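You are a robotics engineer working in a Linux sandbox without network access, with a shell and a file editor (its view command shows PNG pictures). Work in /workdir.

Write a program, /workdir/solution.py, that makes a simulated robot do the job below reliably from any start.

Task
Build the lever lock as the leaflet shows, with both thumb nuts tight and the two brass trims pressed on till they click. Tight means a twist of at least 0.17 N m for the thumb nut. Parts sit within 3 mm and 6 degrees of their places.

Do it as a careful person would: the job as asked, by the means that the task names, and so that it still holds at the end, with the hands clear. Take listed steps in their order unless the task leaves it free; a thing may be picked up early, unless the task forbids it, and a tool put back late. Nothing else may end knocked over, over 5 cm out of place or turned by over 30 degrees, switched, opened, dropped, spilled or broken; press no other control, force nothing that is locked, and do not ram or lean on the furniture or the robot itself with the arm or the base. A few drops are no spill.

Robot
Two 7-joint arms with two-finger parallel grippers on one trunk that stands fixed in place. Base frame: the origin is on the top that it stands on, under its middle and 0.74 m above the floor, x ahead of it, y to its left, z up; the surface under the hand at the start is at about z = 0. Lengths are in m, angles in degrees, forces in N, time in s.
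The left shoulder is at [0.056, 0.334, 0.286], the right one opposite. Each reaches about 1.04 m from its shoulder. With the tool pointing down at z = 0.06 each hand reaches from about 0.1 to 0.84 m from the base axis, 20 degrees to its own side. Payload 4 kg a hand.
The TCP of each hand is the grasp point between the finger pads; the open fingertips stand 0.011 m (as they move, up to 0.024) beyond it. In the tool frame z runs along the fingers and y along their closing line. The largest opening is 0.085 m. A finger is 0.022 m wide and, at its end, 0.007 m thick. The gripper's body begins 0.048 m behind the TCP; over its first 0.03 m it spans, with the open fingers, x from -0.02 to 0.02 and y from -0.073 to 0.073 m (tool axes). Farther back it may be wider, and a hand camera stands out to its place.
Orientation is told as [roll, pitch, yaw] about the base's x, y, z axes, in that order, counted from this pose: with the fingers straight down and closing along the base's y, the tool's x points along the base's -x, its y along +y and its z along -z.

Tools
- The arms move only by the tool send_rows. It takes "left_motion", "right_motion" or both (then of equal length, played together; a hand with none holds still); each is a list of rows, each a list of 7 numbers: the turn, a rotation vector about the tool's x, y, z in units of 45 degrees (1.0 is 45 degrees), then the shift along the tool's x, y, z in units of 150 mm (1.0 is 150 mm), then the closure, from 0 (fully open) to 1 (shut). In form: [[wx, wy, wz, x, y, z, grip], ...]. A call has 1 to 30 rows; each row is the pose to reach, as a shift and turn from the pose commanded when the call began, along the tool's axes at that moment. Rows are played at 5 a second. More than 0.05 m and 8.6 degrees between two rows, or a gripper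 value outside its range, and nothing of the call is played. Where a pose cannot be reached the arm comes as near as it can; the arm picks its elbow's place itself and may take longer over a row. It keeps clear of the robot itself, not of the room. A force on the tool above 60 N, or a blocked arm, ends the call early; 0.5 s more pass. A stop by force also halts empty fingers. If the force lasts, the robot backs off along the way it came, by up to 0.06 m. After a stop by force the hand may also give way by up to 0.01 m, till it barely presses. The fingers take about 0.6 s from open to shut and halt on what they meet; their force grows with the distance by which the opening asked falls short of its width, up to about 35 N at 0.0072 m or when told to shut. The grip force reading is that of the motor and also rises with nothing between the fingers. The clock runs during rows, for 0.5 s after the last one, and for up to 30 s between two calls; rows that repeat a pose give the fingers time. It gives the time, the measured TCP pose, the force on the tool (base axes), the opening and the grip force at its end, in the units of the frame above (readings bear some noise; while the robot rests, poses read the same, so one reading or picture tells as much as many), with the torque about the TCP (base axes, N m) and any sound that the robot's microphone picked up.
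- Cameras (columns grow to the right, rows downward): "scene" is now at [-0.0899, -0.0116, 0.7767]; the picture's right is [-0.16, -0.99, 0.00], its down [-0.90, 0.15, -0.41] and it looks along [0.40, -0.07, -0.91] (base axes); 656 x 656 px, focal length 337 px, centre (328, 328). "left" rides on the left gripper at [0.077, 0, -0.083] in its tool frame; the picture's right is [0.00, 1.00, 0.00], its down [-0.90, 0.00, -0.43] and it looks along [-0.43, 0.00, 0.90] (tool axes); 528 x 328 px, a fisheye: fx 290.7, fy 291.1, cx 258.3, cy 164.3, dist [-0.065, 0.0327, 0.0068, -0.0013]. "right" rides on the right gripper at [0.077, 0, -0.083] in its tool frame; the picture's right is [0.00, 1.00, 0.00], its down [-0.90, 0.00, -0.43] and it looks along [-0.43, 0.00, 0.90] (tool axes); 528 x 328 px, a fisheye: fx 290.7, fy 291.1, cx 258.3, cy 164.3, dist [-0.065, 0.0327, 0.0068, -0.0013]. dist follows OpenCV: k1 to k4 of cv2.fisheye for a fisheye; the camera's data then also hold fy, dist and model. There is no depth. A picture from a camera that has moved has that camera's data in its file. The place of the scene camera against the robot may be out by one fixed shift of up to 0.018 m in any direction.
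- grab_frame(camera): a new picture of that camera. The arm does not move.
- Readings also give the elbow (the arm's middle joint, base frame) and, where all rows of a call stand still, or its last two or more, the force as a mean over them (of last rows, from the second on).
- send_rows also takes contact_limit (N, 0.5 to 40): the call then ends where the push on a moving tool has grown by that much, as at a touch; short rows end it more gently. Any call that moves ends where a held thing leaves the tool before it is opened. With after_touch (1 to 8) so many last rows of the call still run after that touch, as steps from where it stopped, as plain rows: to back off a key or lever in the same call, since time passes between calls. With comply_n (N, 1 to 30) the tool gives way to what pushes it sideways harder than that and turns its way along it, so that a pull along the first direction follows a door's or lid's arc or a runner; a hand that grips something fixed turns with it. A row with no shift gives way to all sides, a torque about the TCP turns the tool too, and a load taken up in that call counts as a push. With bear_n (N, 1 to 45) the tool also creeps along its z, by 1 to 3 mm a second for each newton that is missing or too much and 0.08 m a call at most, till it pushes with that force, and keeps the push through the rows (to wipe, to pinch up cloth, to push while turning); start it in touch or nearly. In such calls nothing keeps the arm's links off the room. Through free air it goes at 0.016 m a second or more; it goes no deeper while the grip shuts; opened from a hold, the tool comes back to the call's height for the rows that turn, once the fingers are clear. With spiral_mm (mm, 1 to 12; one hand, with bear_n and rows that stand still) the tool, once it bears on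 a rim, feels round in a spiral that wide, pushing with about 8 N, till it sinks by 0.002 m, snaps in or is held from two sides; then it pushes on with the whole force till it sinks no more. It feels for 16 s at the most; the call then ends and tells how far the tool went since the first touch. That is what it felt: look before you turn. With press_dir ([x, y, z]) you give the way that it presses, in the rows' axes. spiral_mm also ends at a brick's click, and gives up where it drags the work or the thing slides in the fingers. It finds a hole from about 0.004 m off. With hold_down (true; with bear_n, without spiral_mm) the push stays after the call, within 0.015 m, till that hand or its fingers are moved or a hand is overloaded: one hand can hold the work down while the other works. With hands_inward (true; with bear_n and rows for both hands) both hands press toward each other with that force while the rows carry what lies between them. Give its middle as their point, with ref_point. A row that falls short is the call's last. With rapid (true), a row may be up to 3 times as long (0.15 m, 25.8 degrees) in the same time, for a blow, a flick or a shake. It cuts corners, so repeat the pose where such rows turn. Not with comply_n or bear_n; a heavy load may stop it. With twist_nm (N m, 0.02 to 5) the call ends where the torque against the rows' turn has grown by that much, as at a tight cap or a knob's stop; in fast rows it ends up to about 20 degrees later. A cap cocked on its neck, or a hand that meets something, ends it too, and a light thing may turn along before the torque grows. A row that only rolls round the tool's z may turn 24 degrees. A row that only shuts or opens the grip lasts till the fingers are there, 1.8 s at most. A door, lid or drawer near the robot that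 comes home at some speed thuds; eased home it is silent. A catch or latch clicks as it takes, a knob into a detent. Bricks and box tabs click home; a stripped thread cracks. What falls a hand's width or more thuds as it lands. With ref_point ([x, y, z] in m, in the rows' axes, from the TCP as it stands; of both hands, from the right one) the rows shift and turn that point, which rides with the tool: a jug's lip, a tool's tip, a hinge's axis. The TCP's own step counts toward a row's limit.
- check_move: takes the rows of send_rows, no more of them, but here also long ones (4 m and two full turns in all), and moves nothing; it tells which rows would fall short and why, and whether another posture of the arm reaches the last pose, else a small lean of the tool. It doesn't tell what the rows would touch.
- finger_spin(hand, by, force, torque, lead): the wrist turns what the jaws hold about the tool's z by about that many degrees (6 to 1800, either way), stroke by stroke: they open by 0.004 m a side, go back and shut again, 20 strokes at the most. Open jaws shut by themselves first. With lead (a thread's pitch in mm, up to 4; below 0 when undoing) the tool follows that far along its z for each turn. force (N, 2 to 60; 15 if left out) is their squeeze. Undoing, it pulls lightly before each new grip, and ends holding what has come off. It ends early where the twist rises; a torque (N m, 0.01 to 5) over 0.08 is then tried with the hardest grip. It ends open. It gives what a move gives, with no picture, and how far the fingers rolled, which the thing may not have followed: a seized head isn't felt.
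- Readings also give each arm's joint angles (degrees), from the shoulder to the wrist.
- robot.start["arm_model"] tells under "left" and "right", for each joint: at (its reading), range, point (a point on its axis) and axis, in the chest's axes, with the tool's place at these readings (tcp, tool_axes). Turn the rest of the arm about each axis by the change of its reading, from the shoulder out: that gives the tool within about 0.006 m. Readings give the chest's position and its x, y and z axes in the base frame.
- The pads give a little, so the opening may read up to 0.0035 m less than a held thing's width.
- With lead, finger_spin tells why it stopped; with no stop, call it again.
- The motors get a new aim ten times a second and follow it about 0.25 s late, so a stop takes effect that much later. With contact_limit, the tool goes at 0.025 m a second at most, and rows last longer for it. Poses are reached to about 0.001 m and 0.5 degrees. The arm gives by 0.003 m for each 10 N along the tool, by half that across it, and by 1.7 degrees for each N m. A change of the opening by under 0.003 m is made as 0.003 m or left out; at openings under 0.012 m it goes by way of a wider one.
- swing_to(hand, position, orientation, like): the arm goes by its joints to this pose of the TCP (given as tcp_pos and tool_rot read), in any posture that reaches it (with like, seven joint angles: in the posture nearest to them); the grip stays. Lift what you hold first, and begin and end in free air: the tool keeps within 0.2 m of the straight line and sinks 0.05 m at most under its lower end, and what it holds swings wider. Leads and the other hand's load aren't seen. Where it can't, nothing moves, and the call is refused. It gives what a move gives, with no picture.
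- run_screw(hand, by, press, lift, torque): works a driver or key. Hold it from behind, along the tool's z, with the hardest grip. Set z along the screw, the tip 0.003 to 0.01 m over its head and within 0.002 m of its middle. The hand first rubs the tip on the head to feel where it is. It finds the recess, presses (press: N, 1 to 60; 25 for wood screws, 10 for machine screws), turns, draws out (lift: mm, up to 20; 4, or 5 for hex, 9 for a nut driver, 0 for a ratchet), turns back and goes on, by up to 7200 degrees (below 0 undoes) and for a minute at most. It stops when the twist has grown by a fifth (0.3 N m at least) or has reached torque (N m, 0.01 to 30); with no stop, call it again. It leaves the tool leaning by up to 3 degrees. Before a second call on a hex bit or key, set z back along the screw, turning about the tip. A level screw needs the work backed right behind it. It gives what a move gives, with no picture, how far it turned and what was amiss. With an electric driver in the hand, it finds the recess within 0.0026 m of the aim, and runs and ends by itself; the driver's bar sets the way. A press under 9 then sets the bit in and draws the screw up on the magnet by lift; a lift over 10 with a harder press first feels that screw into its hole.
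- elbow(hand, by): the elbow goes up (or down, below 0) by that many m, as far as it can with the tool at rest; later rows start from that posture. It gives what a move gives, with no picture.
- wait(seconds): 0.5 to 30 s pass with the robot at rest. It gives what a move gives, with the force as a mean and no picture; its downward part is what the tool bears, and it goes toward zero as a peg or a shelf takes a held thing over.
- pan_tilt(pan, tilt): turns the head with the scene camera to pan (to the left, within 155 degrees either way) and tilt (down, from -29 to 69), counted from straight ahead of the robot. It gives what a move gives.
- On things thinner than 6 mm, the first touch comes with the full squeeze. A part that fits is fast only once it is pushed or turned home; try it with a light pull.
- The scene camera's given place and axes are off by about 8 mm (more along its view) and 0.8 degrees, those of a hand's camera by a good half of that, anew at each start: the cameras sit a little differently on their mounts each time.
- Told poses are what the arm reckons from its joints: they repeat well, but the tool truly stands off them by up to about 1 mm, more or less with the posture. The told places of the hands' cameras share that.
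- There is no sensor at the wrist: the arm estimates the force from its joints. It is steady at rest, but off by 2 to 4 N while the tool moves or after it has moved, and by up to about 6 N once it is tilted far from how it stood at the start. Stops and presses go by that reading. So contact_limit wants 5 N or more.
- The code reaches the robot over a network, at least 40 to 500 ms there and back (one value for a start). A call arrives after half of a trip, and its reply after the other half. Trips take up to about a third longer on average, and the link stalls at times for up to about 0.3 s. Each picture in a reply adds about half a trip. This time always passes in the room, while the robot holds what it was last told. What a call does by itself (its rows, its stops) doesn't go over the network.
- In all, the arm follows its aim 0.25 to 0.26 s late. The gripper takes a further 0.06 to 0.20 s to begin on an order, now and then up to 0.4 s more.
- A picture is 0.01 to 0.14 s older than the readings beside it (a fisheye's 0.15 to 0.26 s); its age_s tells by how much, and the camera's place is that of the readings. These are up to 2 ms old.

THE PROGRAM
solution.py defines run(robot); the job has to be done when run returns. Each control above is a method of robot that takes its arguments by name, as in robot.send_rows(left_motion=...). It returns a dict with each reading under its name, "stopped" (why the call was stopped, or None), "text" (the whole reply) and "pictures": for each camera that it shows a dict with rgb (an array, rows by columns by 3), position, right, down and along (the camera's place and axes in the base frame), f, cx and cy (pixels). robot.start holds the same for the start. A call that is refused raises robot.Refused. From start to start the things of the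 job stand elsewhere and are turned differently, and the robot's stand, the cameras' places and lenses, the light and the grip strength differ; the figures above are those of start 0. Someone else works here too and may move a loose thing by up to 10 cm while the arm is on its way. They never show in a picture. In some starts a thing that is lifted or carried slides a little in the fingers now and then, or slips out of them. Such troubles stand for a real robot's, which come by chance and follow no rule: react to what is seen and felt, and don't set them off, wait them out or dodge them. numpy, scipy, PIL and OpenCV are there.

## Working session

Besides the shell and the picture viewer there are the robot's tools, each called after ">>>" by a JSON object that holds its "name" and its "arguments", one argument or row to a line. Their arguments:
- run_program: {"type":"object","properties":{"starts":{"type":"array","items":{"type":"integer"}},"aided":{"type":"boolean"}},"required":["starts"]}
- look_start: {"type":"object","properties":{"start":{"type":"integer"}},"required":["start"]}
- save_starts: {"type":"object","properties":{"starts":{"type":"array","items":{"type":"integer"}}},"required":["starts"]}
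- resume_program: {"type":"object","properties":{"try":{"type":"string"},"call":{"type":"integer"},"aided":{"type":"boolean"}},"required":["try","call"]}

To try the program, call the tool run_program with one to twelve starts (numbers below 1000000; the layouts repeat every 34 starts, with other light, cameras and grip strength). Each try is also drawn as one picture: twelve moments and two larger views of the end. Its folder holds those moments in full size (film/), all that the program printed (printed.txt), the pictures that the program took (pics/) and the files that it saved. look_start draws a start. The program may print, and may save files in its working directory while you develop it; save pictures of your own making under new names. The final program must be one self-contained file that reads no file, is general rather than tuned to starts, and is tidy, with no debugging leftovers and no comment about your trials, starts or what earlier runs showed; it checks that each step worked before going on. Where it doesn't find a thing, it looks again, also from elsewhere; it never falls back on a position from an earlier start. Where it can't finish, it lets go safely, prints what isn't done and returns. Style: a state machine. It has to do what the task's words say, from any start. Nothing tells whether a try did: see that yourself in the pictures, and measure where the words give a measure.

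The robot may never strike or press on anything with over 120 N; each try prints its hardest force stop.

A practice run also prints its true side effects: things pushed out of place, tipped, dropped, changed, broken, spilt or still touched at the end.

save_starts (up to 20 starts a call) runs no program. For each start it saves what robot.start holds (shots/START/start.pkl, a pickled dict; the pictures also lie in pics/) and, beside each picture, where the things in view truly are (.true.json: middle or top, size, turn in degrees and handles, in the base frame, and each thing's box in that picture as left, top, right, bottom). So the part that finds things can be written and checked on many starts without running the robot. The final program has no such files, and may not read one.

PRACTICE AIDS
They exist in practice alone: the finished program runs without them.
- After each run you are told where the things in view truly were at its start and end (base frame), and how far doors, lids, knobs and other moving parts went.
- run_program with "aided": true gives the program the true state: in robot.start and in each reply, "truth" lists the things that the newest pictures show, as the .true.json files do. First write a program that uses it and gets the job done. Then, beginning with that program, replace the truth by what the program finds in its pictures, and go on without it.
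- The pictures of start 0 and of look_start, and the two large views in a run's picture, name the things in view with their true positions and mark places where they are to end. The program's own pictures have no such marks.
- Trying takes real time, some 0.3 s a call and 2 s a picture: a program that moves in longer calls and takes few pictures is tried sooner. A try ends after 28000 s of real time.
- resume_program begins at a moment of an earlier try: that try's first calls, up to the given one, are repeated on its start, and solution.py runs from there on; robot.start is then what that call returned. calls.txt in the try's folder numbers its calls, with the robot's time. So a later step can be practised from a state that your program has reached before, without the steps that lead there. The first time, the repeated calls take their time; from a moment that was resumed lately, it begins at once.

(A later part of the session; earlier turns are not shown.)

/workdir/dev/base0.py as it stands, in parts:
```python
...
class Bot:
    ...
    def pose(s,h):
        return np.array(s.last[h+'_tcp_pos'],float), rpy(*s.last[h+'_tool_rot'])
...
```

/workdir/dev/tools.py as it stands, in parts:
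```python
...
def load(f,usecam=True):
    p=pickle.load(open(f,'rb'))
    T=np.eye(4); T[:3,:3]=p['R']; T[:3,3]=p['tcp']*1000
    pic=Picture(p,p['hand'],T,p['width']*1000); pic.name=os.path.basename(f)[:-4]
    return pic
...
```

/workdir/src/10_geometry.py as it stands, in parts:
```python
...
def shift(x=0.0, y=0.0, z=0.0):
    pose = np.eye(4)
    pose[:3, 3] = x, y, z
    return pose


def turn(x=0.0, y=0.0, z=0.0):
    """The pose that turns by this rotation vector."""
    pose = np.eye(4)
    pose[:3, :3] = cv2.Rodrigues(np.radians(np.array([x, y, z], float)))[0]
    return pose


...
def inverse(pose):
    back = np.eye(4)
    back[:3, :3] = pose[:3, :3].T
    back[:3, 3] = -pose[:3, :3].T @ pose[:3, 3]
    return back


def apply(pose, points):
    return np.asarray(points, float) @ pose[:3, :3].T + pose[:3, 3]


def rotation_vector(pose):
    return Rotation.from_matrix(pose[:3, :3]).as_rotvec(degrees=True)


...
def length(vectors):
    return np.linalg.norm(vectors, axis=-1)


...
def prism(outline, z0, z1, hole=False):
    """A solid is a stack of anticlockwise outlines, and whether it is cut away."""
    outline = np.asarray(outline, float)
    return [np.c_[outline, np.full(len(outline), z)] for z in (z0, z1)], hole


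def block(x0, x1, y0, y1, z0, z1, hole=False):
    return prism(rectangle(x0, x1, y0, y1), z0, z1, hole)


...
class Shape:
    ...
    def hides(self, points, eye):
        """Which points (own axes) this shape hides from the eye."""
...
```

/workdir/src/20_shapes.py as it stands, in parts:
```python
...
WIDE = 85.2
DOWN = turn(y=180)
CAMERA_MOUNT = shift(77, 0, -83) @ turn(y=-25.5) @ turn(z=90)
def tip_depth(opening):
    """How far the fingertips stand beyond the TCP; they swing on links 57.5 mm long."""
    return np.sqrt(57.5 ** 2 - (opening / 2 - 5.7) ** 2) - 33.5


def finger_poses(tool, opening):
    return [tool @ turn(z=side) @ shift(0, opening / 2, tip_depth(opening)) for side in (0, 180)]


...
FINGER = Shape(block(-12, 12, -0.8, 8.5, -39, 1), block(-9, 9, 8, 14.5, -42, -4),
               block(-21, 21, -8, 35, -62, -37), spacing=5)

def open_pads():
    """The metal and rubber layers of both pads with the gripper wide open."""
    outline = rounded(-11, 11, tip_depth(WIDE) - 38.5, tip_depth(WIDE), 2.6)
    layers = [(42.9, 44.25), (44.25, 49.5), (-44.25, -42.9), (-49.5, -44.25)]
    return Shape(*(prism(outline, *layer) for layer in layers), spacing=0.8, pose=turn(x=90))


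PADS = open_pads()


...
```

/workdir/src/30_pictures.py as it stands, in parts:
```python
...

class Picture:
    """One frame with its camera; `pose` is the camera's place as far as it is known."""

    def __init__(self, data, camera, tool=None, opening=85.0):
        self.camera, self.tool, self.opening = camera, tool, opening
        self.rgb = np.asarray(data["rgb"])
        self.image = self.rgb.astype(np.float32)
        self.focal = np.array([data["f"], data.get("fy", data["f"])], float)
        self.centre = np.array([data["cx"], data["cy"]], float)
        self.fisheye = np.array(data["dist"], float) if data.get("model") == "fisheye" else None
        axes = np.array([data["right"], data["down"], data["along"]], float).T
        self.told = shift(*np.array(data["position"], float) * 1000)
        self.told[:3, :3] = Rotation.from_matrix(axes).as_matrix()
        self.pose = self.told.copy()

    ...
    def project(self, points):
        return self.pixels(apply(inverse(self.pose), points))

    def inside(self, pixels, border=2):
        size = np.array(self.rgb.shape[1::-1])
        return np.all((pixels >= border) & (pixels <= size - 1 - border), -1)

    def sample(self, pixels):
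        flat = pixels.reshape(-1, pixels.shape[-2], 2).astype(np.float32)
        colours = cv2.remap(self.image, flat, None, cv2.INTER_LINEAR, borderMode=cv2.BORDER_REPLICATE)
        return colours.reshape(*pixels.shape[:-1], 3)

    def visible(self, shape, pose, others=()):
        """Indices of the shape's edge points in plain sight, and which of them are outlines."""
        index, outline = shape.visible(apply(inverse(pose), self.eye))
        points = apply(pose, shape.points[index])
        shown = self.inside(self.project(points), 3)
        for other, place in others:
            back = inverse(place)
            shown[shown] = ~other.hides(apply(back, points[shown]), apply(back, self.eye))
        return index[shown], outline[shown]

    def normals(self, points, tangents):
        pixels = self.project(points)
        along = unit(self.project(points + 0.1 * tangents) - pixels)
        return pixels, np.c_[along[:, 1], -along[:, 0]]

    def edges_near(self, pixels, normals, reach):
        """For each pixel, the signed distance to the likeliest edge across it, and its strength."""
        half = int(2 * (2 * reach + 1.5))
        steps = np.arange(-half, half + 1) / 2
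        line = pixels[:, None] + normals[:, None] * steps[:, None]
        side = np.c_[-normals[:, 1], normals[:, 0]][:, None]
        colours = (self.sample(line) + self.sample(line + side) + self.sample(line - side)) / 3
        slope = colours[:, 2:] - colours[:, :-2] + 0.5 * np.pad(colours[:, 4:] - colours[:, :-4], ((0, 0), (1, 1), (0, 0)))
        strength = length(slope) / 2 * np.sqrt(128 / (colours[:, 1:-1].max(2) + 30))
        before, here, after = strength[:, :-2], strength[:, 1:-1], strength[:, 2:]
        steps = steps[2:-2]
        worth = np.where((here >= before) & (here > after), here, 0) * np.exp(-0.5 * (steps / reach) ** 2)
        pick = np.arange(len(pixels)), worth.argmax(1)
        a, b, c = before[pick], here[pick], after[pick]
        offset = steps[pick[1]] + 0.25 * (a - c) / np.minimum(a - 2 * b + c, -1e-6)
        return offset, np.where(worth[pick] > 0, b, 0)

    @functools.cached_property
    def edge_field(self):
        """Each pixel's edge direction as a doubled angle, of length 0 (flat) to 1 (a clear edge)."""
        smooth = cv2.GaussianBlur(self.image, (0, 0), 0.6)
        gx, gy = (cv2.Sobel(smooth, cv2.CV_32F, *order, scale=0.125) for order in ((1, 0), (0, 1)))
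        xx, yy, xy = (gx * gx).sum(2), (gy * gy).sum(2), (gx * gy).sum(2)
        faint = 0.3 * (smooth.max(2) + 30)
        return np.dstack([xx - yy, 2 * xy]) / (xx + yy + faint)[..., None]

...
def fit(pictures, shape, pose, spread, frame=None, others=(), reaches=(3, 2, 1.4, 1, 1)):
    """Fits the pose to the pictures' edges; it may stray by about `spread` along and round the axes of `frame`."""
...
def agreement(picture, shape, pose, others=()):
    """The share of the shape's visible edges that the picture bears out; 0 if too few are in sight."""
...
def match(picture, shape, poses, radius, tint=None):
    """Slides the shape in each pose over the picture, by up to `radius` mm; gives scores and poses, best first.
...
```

View /workdir/v/a.png

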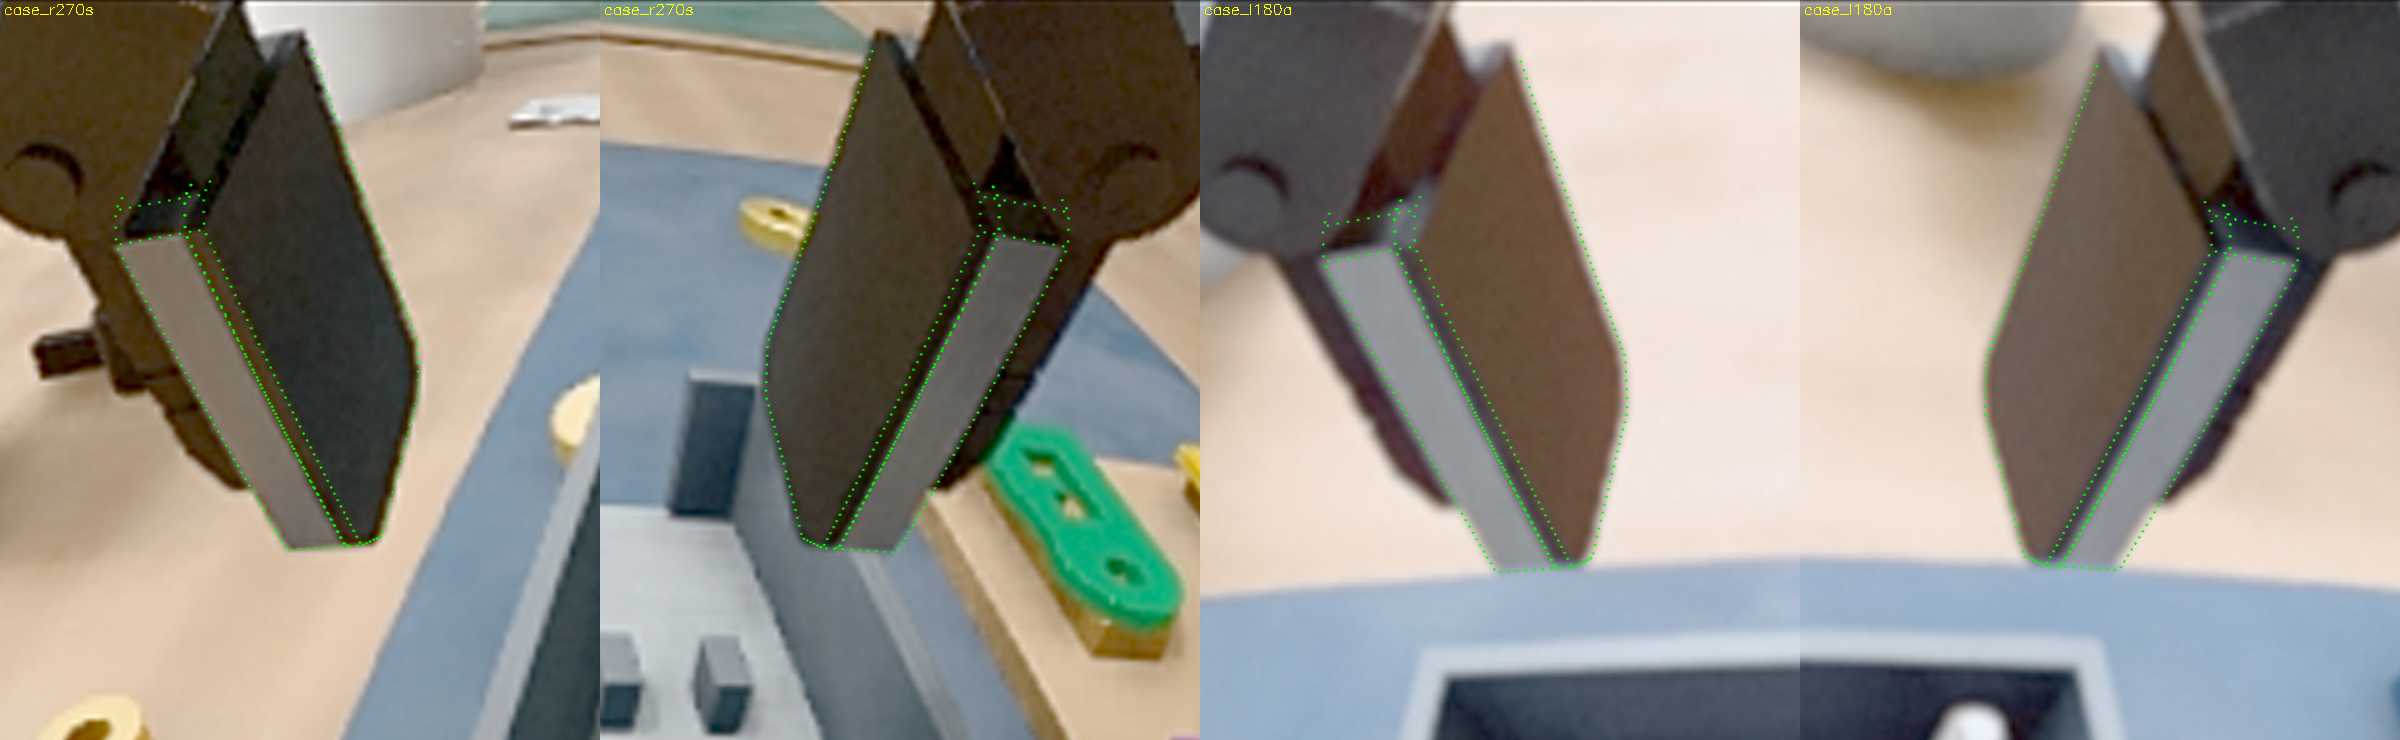

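```bash
cd /workdir && cat dev/parts0.py dev/ba2.py && python - <<'E'
s=open('/workdir/src/30_pictures.py').read()
old=s[s.index("        colours = (self.sample(line)"):s.index("    @functools.cached_property")]
new='''        colours = (self.sample(line) + self.sample(line + side) + self.sample(line - side)) / 3
        light = 255 * (colours / 255) ** GAMMA
        slope = light[:, 2:] - light[:, :-2] + 0.5 * np.pad(light[:, 4:] - light[:, :-4], ((0, 0), (1, 1), (0, 0)))
        strength = length(slope) / 2
        before, here, after = strength[:, :-2], strength[:, 1:-1], strength[:, 2:]
        level = colours[:, 2:-2].max(2) + 10
        plain = here * np.sqrt(128 / (level + 20)) / (GAMMA * (level / 255) ** (GAMMA - 1))
        steps = steps[2:-2]
        worth = np.where((here >= before) & (here > after), plain, 0) * np.exp(-0.5 * (steps / reach) ** 2)
        pick = np.arange(len(pixels)), worth.argmax(1)
        a, b, c = before[pick], here[pick], after[pick]
        offset = steps[pick[1]] + 0.25 * (a - c) / np.minimum(a - 2 * b + c, -1e-6)
        return offset, np.where(worth[pick] > 0, plain[pick], 0)

'''
s=s.replace(old,new).replace("class Picture:","GAMMA = 2.2\n\n\nclass Picture:")
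open('/workdir/src/30_pictures.py','w').write(s)
E
for g in 1.0 2.2; do sed -i "s/^GAMMA = .*/GAMMA = $g/" src/30_pictures.py; echo GAMMA $g; python dev/fing2.py;  python dev/parts1.py latch barrel rose nut sleeve snib foll | grep rms; done
```

```text
__name__='y'
exec(open('/workdir/dev/ba1.py').read())
CAL=pickle.load(open('/workdir/dev/case1.pkl','rb'))
def views(s,pat):
    pics=[load(f) for f in sorted(glob.glob(f'/workdir/runs/005_start{s}/{pat}.pkl'))]
    for p in pics: p.pose=p.told@inverse(MOUNT0)@mount(CAL['cal',s,p.camera[0]])
    return pics
def raw(p,X,h=(60,60),s=4):
    c=np.round(p.project(np.array(X,float))).astype(int)
    return overlay(p,[],s,box=[c[0]-h[0],c[1]-h[1],c[0]+h[0],c[1]+h[1]])
__name__='x'
exec(open('/workdir/dev/ba1.py').read())
par,Ts=pickle.load(open('/workdir/dev/case0.pkl','rb'))
par['bx']=86
def coarse(pics,sh,T):
    # shared camera mount + case pose by brute force on edge score
    from scipy.optimize import minimize
    vis=[p.visible(sh,T,finger_block(p))[0][::3] for p in pics]
    import itertools
    x=np.zeros(9)
    for sig in (6,3,1.5):
        G=[]
        for p in pics:
            g=np.sqrt(cv2.Sobel(p.image,cv2.CV_32F,1,0)**2+cv2.Sobel(p.image,cv2.CV_32F,0,1)**2).max(2)
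            G.append(cv2.GaussianBlur(np.minimum(g,80),(0,0),sig))
        def f(x):
            s=0
            for p,g,i in zip(pics,G,vis):
                p.pose=p.told@nudge([*x[:3],0,0,0])
                uv=p.project(apply(T@planar(x[3],x[4],0,x[5]),sh.points[i])).astype(np.float32)
                s+=cv2.remap(g,uv[None],None,cv2.INTER_LINEAR).mean()
            return -s
        x=minimize(f,x[:6],method='Powell',options=dict(xtol=0.05,ftol=1e-4)).x
    f(x); print('coarse',x)
    return T@planar(x[3],x[4],0,x[5])
out={}
for s,h in [(0,'r'),(0,'l'),(1,'r'),(1,'l')]:
    pics=[load(f) for f in sorted(glob.glob(f'/workdir/runs/005_start{s}/case_{h}*.pkl'))]
    T=coarse(pics,case_shape(par),planar(294.5,-110.5,0,-90.1))
    q,Ts=joint_fit(pics,case_shape,par,T,fixed=list(par),reaches=(4,3,2,1,1),others=finger_block)
    f0=pics[0].focal.copy(),pics[0].centre.copy(),pics[0].fisheye.copy()
    q,Ts=joint_fit(pics,case_shape,par,Ts,fixed=['a','W','fx','fy'],reaches=(2,1.5,1,0.8,0.8),others=finger_block,lens=True)
    print('lens',f0[0],pics[0].focal-f0[0],pics[0].centre-f0[1],(pics[0].fisheye-f0[2])*100)
    out[s,h]=q
    for p in pics: p.focal,p.centre,p.fisheye=f0
    q,Ts=joint_fit(pics,case_shape,q,Ts,fixed=list(par),reaches=(2,1,.8),others=finger_block)
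    for src in ('cam','tcp'):
        A=[p.told@inverse(MOUNT0) if src=='cam' else p.tool for p in pics]
        def res(x):
            r=[]
            for a,p,t in zip(A,pics,Ts):
                C=a@shift(77,0,-83)@nudge(x[:6])@shift(-77,0,83)@MOUNT0
                e=inverse(T@nudge(x[6:12]))@C@inverse(p.pose)@t@shift(0,0,40)
                r+=[*(e[:3,3]-[0,0,40]),*rotation_vector(e)*2]
            return np.array(r+list(x[8:11]*[1,3,3]))
        r=least_squares(res,np.zeros(12)); e=r.fun[:-3].reshape(-1,6)
        print(s,h,src,r.x[:6],(T@nudge(r.x[6:]))[:3,3],r.x[9:],'res',e.std(0)/[1,1,1,2,2,2])
        if src=='cam': out['cal',s,h]=r.x[:6]
avg={k:np.mean([out[s,h][k] for s in (0,1) for h in 'rl']) for k in par}
print({k:round(float(v),2) for k,v in avg.items()}); out['avg']=avg
pickle.dump(out,open('/workdir/dev/case1.pkl','wb'))
GAMMA 1.0
rms 0.248 meanw 0.36 y0=42.84 y1=44.34 y2=49.41 a=-28.16 b=10.37? c=1.59 d=2.93? w2=11.01 a2=-28.16 b2=10.83 c2=1.59 d2=3.34
(0, 'r') [-0.03  0.21  0.15] [0.05 0.05 0.01] [0.01 0.01 0.03 0.02 0.02 0.03] 0.9080251640274827
(0, 'l') [0.07 0.16 0.27] [0.08 0.03 0.05] [0.03 0.02 0.02 0.03 0.03 0.06] 0.8750494604425191
(1, 'r') [-0.02  0.08 -0.1 ] [0.08 0.08 0.15] [0.02 0.02 0.08 0.04 0.05 0.05] 0.9207776773573235
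(1, 'l') [-0.16  0.21 -0.21] [ 0.11 -0.05  0.06] [0.02 0.03 0.06 0.07 0.1  0.08] 0.8423301626369146
latch rms 0.233 meanw 0.41 x0=-63.16 x1=-51.25 x2=-30.38 x3=53.98 w=9.88 s=3.88 h=16.95 h2=14.87 h3=14.83 y0=-17.69 y1=9.73
latch rms 0.257 meanw 0.34 x0=-64.01 x1=-50.88 x2=-30.06 x3=54.10 w=9.82 s=3.90 h=17.09 h2=15.17 h3=15.42 y0=-17.77 y1=9.91
barrel rms 0.226 meanw 0.40 R=9.02 r=3.89 w=2.20 h=21.43
rose rms 0.259 meanw 0.33 R=16.67 r=6.62 h=6.84
nut rms 0.245 meanw 0.36 R=11.85 r=3.14 h=12.19
sleeve rms 0.222 meanw 0.46 R=7.55 r=3.37 h=23.86
snib rms 0.224 meanw 0.40 x0=-16.76 x1=11.11 n=2.70 w=8.94 s=5.01 v=10.85 h=19.38 h2=19.29
foll rms 0.220 meanw 0.34 R=10.80 h=21.25 s=4.41 a=114.09? l=31.17 w=3.47 z0=5.71 z1=15.27
GAMMA 2.2
rms 0.259 meanw 0.31 y0=42.75 y1=44.46 y2=49.40 a=-28.14 b=10.43? c=1.48 d=2.86? w2=11.03 a2=-28.12 b2=11.04 c2=1.72 d2=3.32
(0, 'r') [-0.03  0.22  0.22] [0.05 0.1  0.04] [0.03 0.02 0.01 0.04 0.05 0.06] 0.8422046709777773
(0, 'l') [0.07 0.16 0.39] [0.06 0.04 0.05] [0.02 0.01 0.04 0.02 0.05 0.04] 0.8384442992426466
(1, 'r') [-0.04  0.05 -0.03] [0.08 0.07 0.09] [0.01 0.02 0.03 0.03 0.03 0.03] 0.9049603984678269
(1, 'l') [-0.09  0.21 -0.03] [ 0.08 -0.01  0.03] [0.03 0.02 0.03 0.02 0.06 0.04] 0.8482067474142192
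latch rms 0.231 meanw 0.39 x0=-62.88 x1=-51.38 x2=-30.31 x3=54.37 w=9.74 s=3.66 h=16.98 h2=14.84 h3=14.78 y0=-17.54 y1=9.70
latch rms 0.247 meanw 0.33 x0=-63.74 x1=-50.81 x2=-30.17 x3=54.27 w=9.67 s=3.72 h=16.99 h2=15.21 h3=15.42 y0=-17.69 y1=9.92
barrel rms 0.220 meanw 0.37 R=8.98 r=4.09 w=2.34 h=21.42
rose rms 0.260 meanw 0.31 R=16.43 r=6.89 h=6.86
nut rms 0.245 meanw 0.36 R=11.65 r=3.33 h=12.16
sleeve rms 0.223 meanw 0.43 R=7.37 r=3.55 h=23.84
snib rms 0.210 meanw 0.40 x0=-16.63 x1=10.92 n=2.86 w=8.74 s=4.87 v=10.71 h=19.32 h2=19.28
foll rms 0.210 meanw 0.25 R=11.03 h=21.41 s=4.70 a=114.32? l=31.43 w=3.52 z0=5.43 z1=15.62
```

```bash
cd /workdir && python - <<'E'
s=open('/workdir/src/20_shapes.py').read()
a=s.index("def open_pads"); b=s.index("PADS = open_pads()")
s=s[:a]+'''def open_pads():
    """The rubber and metal layers of both pads with the gripper wide open."""
    half = np.array([(9.45, -28.15), (11, -26.6), (11, 7.6), (7.8, 10.8)])
    outline = np.r_[half, half[::-1] * (-1, 1)]
    layers = [(42.8, 44.45), (44.45, 49.4), (-44.45, -42.8), (-49.4, -44.45)]
    return Shape(*(prism(outline, *layer) for layer in layers), spacing=0.8, pose=turn(x=90))


'''+s[b:]
s=s.replace("PADS = open_pads()","PADS = open_pads()\nPAD_ROOTS = Shape(block(-13, 8, -55, 55, -36, -26), spacing=5)").replace("** 2) - 33.5","** 2) - 33.3")
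open('/workdir/src/20_shapes.py','w').write(s)
s=open('/workdir/src/30_pictures.py').read()
s=s.replace('''    def __init__(self, data, camera, tool=None, opening=85.0):
        self.camera, self.tool, self.opening = camera, tool, opening
''','''    def __init__(self, data, camera, tool=None, opening=WIDE):
        self.camera, self.tool, self.opening = camera, tool, opening
        self.fingers = [] if tool is None else [(FINGER, pose) for pose in finger_poses(tool, opening)]
''')
s=s.replace('''        index, outline = shape.visible(apply(inverse(pose), self.eye))
        points = apply(pose, shape.points[index])
        shown = self.inside(self.project(points), 3)
        for other, place in others:
            back = inverse(place)
            shown[shown] = ~other.hides(apply(back, points[shown]), apply(back, self.eye))
        return index[shown], outline[shown]
''','''        index, outline = shape.visible(apply(inverse(pose), self.eye))
        shown = self.shows(apply(pose, shape.points[index]), others)
        return index[shown], outline[shown]

    def shows(self, points, others=()):
        """Which points are in the picture and hidden neither by the fingers nor by the other shapes."""
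        shown = self.inside(self.project(points), 3)
        for other, place in (*self.fingers, *others):
            back = inverse(place)
            shown[shown] = ~other.hides(apply(back, points[shown]), apply(back, self.eye))
        return shown
''')
s+='''

def measure_mount(frames):
    """The hand camera's place in the tool's axes, from frames that show the wide open pads; and the fit's worth."""
    pictures = [Picture(frame, "hand") for frame in frames]
    for picture in pictures:
        picture.pose = DOWN @ CAMERA_MOUNT
    depths = [shift(*pictures[0].pose[:3, 2] * depth) @ DOWN for depth in np.arange(-15, 15.1, 1.5)]
    fits = []
    for _, tool in match(pictures[0], PADS, depths, 14)[:3]:
        roots = [(PAD_ROOTS, tool)]
        tool = fit(pictures, PADS, tool, [5, 5, 5, 1, 1, 1], others=roots, reaches=(3, 2, 2, 1.4, 1, 1, 1))
        fits.append((np.mean([agreement(picture, PADS, tool, roots) for picture in pictures]), tool))
    worth, tool = max(fits, key=lambda item: item[0])
    return inverse(tool) @ DOWN @ CAMERA_MOUNT, worth
'''
open('/workdir/src/30_pictures.py','w').write(s)
E
cat > /tmp/t.py <<'E'
exec(open('/workdir/dev/tools.py').read())
for s in range(34):
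    st=pickle.load(open(f'/workdir/shots/{s}/start.pkl','rb')); o=''
    for h in ('left','right'):
        t=time.time(); M,w=measure_mount([st['pictures'][h]]); D=inverse(CAMERA_MOUNT)@M
        o+=f'{D[:3,3]} {rotation_vector(D)} {w:.2f} {time.time()-t:.1f}s | '
    print(s,o)
E
python /tmp/t.py
```

```text
0 [1.95 1.05 9.07] [ 0.14 -0.02  0.27] 0.86 0.2s | [-0.19  0.59  5.52] [ 0.31  0.45 -0.06] 0.84 0.2s | 
1 [1.9  2.04 6.71] [0.21 0.2  0.24] 0.79 0.2s | [ 4.23 -0.8  -1.48] [-0.06  0.58  0.31] 0.85 0.2s | 
2 [ 0.83  8.02 -0.98] [-0.01  0.15 -0.06] 0.26 0.2s | [2.85 0.79 1.03] [ 0.04  0.06 -0.06] 0.85 0.2s | 
3 [-5.54 -0.04  3.64] [-0.55 -0.09  0.1 ] 0.84 0.2s | [ 1.79 -0.92  9.11] [-0.53  0.16 -0.06] 0.85 0.2s | 
4 [4.99 5.29 0.75] [-0.09  0.13  0.19] 0.37 0.2s | [-1.85  2.69  0.71] [0.13 0.32 0.05] 0.86 0.2s | 
5 [-3.36 -2.46  1.84] [-0.49 -0.39 -0.09] 0.83 0.2s | [-3.03 -2.58  2.9 ] [0.2  0.47 0.28] 0.80 0.2s | 
6 [-2.54 -0.21  1.55] [ 0.17 -0.34 -0.51] 0.82 0.2s | [-4.07  7.81 -2.68] [ 0.67  0.94 -0.13] 0.33 0.2s | 
7 [ 3.12  1.36 -5.97] [-0.23 -0.03 -0.04] 0.80 0.2s | [ 0.18  0.79 -6.17] [0.03 0.45 0.35] 0.81 0.2s | 
8 [-2.72 -2.02  4.45] [-0.58  0.09  0.01] 0.84 0.2s | [-0.77 -0.24  2.74] [ 0.04 -0.31 -0.42] 0.83 0.2s | 
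9 [-2.39 -0.17 -5.29] [ 0.15  0.07 -0.1 ] 0.79 0.2s | [-0.33 -1.51  1.75] [-0.34  0.4  -0.26] 0.82 0.2s | 
10 [ 3.   -1.83  0.04] [-0.47  0.43 -0.04] 0.81 0.2s | [ 3.33  1.93 -7.04] [-0.1  -0.15  0.03] 0.84 0.2s | 
11 [-2.07  0.47  4.52] [-0.04  0.17 -0.14] 0.86 0.2s | [-1.71 -0.2  -4.17] [-0.9   0.18 -0.32] 0.83 0.2s | 
12 [-0.14 -2.53 -8.34] [-0.4  -0.21  0.24] 0.83 0.2s | [-1.19  0.66  3.51] [-0.35  0.1   0.09] 0.84 0.2s | 
13 [-3.86 -2.82  2.49] [-0.36 -0.17 -0.11] 0.81 0.2s | [3.09 2.83 9.32] [0.15 0.07 0.04] 0.52 0.2s | 
14 [-1.11  0.54 -0.86] [-0.16 -0.12 -0.29] 0.83 0.2s | [ 1.27 -0.73 -7.01] [-0.26  0.55  0.2 ] 0.83 0.2s | 
15 [ 1.74  2.35 -4.8 ] [-0.58 -0.07  0.17] 0.82 0.2s | [ -2.74   0.28 -11.65] [-0.25 -0.27 -0.07] 0.84 0.2s | 
16 [-2.87 -0.74 -5.55] [-0.32  0.19 -0.39] 0.83 0.2s | [-0.43 -4.48 -6.81] [0.01 0.41 0.31] 0.80 0.2s | 
17 [-4.56 -1.52  7.29] [-0.41  0.88 -0.05] 0.85 0.2s | [ 1.82  4.83 -2.68] [ 0.3  -0.6   0.66] 0.28 0.2s | 
18 [ 0.69  4.33 -3.92] [0.06 0.3  0.27] 0.52 0.2s | [-0.57 -1.54 10.85] [-0.19 -0.21  0.39] 0.85 0.2s | 
19 [-1.91 -0.89  9.1 ] [-0.24  0.08 -0.03] 0.84 0.2s | [-0.72  0.55  4.35] [-0.2   0.37 -0.02] 0.85 0.2s | 
20 [-1.74  0.28 -3.01] [-0.07  0.09  0.24] 0.71 0.2s | [-0.55 -4.76  0.2 ] [-0.17  0.66  0.18] 0.77 0.2s | 
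21 [ 1.15 -1.4   4.27] [-0.2  -0.17  0.  ] 0.86 0.2s | [-3.99  2.74 -0.11] [ 0.04  0.47 -0.03] 0.80 0.2s | 
22 [1.17 1.33 2.41] [-0.19  0.   -0.17] 0.83 0.2s | [-1.03 -1.94 -2.8 ] [ 0.28  0.34 -0.1 ] 0.82 0.2s | 
23 [-2.53 -1.74  0.65] [-0.26  0.04 -0.02] 0.80 0.2s | [4.68 0.22 3.44] [-0.07  0.16  0.  ] 0.80 0.2s | 
24 [6.71 4.59 6.4 ] [ 0.37 -0.19  0.46] 0.49 0.2s | [0.99 6.42 2.96] [-0.1   0.37  0.22] 0.20 0.2s | 
25 [ 0.24 -0.2  -4.59] [-0.14  0.14 -0.11] 0.86 0.2s | [ 4.41  5.03 -2.41] [0.21 0.07 0.61] 0.51 0.2s | 
26 [ 0.56  6.53 -2.15] [ 0.09 -0.02 -0.32] 0.29 0.2s | [-1.81  0.23 -7.23] [-0.23 -0.64 -0.11] 0.83 0.2s | 
27 [-1.15  4.22  5.47] [-0.48 -0.12 -0.03] 0.52 0.2s | [-0.85  3.68 -3.05] [ 0.08 -0.02 -0.  ] 0.51 0.2s | 
28 [-0.24  2.02 -1.74] [ 0.18 -0.1  -0.39] 0.79 0.2s | [-1.67  2.53 11.12] [ 0.11  0.09 -0.05] 0.84 0.2s | 
29 [3.46 2.31 6.69] [ 0.25  0.21 -0.08] 0.52 0.2s | [ 2.48 -4.41  4.3 ] [-0.56  0.26  0.26] 0.49 0.2s | 
30 [ 1.73 -3.07 -1.4 ] [-0.54 -0.01 -0.26] 0.79 0.2s | [2.01 8.34 8.35] [ 0.29 -0.02 -0.25] 0.26 0.2s | 
31 [0.32 1.04 1.67] [-0.38 -0.13 -0.44] 0.82 0.2s | [ 1.28  3.21 -1.86] [-0.02  0.3  -0.38] 0.46 0.2s | 
32 [-5.31 -0.25  0.18] [-0.28 -0.57  0.02] 0.84 0.2s | [ 1.38 -5.52 -2.44] [ 0.18 -0.5   0.01] 0.53 0.2s | 
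33 [-2.42 -0.94  0.83] [-0.1   0.1  -0.52] 0.80 0.2s | [ 1.46  0.65 -4.03] [ 0.06 -0.02 -0.31] 0.80 0.2s | 
```

```bash
cd /workdir && python - <<'E'
s=open('/workdir/src/30_pictures.py').read()
s=s.replace('''    depths = [shift(*pictures[0].pose[:3, 2] * depth) @ DOWN for depth in np.arange(-15, 15.1, 1.5)]
    fits = []
    for _, tool in match(pictures[0], PADS, depths, 14)[:3]:
''','''    starts = [shift(*pictures[0].pose[:3, :3] @ (x, y, z)) @ DOWN
              for x in (-6, -2, 2, 6) for y in (-6, -2, 2, 6) for z in np.arange(-15, 15.1, 2)]
    fits = []
    for _, tool in match(pictures[0], PADS, starts, 3)[:5]:
''')
open('/workdir/src/30_pictures.py','w').write(s)
E
python /tmp/t.py
```

```text
0 [1.92 1.01 9.12] [ 0.12 -0.01  0.26] 0.86 1.1s | [-0.15  0.55  5.55] [ 0.29  0.43 -0.06] 0.85 1.1s | 
1 [1.86 1.84 6.94] [0.14 0.22 0.23] 0.80 1.1s | [ 4.37 -0.93 -1.35] [-0.12  0.54  0.38] 0.87 1.1s | 
2 [ 0.17  5.38 -3.76] [-0.13  0.13 -0.02] 0.80 1.1s | [2.84 0.87 0.97] [ 0.08  0.07 -0.07] 0.84 1.1s | 
3 [-5.52  0.    3.61] [-0.53 -0.09  0.11] 0.83 1.1s | [ 1.7  -0.6   8.84] [-0.38  0.18 -0.1 ] 0.85 1.1s | 
4 [ 5.98  5.72 -3.53] [ 0.01  0.02 -0.23] 0.79 1.1s | [-1.79  2.57  0.79] [0.08 0.3  0.07] 0.86 1.1s | 
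5 [-3.35 -2.47  1.85] [-0.5  -0.4  -0.09] 0.85 1.1s | [-3.07 -2.65  2.97] [0.17 0.49 0.26] 0.81 1.1s | 
6 [-2.58 -0.13  1.46] [ 0.2  -0.33 -0.55] 0.84 1.1s | [-3.94  5.12 -6.78] [-0.17  0.27  0.18] 0.86 1.1s | 
7 [ 3.12  1.35 -5.98] [-0.23 -0.03 -0.05] 0.81 1.1s | [ 0.28  0.6  -6.07] [-0.08  0.38  0.31] 0.81 1.1s | 
8 [-2.77 -2.08  4.51] [-0.61  0.11 -0.  ] 0.86 1.1s | [-0.75 -0.19  2.7 ] [ 0.07 -0.32 -0.42] 0.82 1.1s | 
9 [-2.34 -0.19 -5.3 ] [ 0.14  0.05 -0.08] 0.80 1.1s | [-0.36 -1.28  1.61] [-0.22  0.42 -0.26] 0.84 1.1s | 
10 [ 3.05 -1.78  0.01] [-0.45  0.42 -0.01] 0.82 1.1s | [ 3.33  1.98 -7.07] [-0.08 -0.15  0.03] 0.84 1.1s | 
11 [-2.08  0.49  4.49] [-0.03  0.18 -0.15] 0.85 1.1s | [-1.72 -0.23 -4.16] [-0.92  0.18 -0.33] 0.83 1.1s | 
12 [-0.13 -2.51 -8.35] [-0.39 -0.22  0.24] 0.84 1.1s | [-1.14  0.84  3.34] [-0.27  0.11  0.16] 0.82 1.1s | 
13 [-3.87 -2.82  2.49] [-0.37 -0.17 -0.11] 0.84 1.1s | [4.06 2.35 7.48] [ 0.08  0.   -0.02] 0.86 1.1s | 
14 [-1.17  0.53 -0.87] [-0.17 -0.11 -0.33] 0.84 1.1s | [ 1.27 -0.71 -7.02] [-0.25  0.55  0.2 ] 0.84 1.1s | 
15 [ 1.74  2.35 -4.79] [-0.59 -0.06  0.17] 0.82 1.1s | [ -2.76   0.35 -11.74] [-0.23 -0.27 -0.09] 0.83 1.1s | 
16 [-2.88 -0.76 -5.53] [-0.33  0.19 -0.4 ] 0.84 1.1s | [-0.39 -4.93 -6.53] [-0.2   0.4   0.32] 0.83 1.1s | 
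17 [-4.58 -1.51  7.28] [-0.4   0.88 -0.06] 0.85 1.1s | [ 0.42  2.72 -4.08] [-0.19  0.08  0.03] 0.79 1.1s | 
18 [ 1.58  3.7  -5.78] [-0.03  0.24  0.16] 0.86 1.1s | [-0.55 -1.67 10.99] [-0.24 -0.22  0.39] 0.86 1.1s | 
19 [-1.87 -0.86  9.06] [-0.23  0.07 -0.01] 0.82 1.1s | [-0.69  0.42  4.45] [-0.26  0.36 -0.  ] 0.84 1.1s | 
20 [-1.73  0.3  -3.02] [-0.05  0.09  0.24] 0.70 1.1s | [-0.   -4.94  0.5 ] [-0.28  0.41  0.22] 0.83 1.1s | 
21 [ 1.14 -1.59  4.39] [-0.3  -0.16  0.  ] 0.88 1.1s | [-4.06  2.73 -0.07] [ 0.04  0.49 -0.06] 0.80 1.1s | 
22 [1.11 1.64 2.14] [-0.06  0.02 -0.19] 0.82 1.1s | [-1.02 -2.06 -2.72] [ 0.22  0.34 -0.1 ] 0.84 1.1s | 
23 [-2.53 -1.74  0.65] [-0.26  0.04 -0.02] 0.82 1.1s | [4.71 0.19 3.44] [-0.09  0.16  0.02] 0.79 1.1s | 
24 [6.8  3.06 5.52] [ 0.03 -0.14 -0.37] 0.79 1.1s | [ 1.86  4.53 -2.6 ] [-0.61  0.21 -0.07] 0.85 1.1s | 
25 [ 0.25 -0.19 -4.61] [-0.14  0.14 -0.1 ] 0.87 1.1s | [ 5.45  4.2  -4.24] [-0.04 -0.01  0.56] 0.83 1.1s | 
26 [ 0.19  4.03 -2.97] [-0.05  0.13 -0.46] 0.80 1.1s | [-1.79  0.58 -7.56] [-0.1  -0.63 -0.08] 0.82 1.1s | 
27 [-1.72  3.73  3.78] [-0.48 -0.15  0.22] 0.86 1.1s | [-2.03  3.   -4.78] [-0.03  0.17  0.05] 0.83 1.1s | 
28 [-0.19  2.06 -1.8 ] [ 0.19 -0.1  -0.35] 0.78 1.2s | [-1.63  2.52 11.11] [ 0.1   0.07 -0.03] 0.83 1.1s | 
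29 [4.46 1.75 4.86] [ 0.17  0.15 -0.09] 0.86 1.1s | [ 3.3  -3.66  5.06] [-0.29  0.03  0.24] 0.80 1.2s | 
30 [ 1.86 -3.09 -1.3 ] [-0.53 -0.03 -0.17] 0.81 1.2s | [2.29 5.77 4.11] [0.05 0.25 0.15] 0.84 1.2s | 
31 [0.31 1.03 1.68] [-0.39 -0.13 -0.44] 0.83 1.2s | [ 2.08  2.92 -4.14] [-0.04  0.32 -0.39] 0.79 1.1s | 
32 [-5.47 -0.25  0.25] [-0.28 -0.5  -0.04] 0.86 1.1s | [-0.61 -5.39  0.03] [ 0.03 -0.08 -0.31] 0.84 1.1s | 
33 [-2.13 -1.01  0.8 ] [-0.18  0.01 -0.39] 0.81 1.1s | [ 1.54  0.64 -4.  ] [ 0.06 -0.05 -0.29] 0.81 1.1s | 
```

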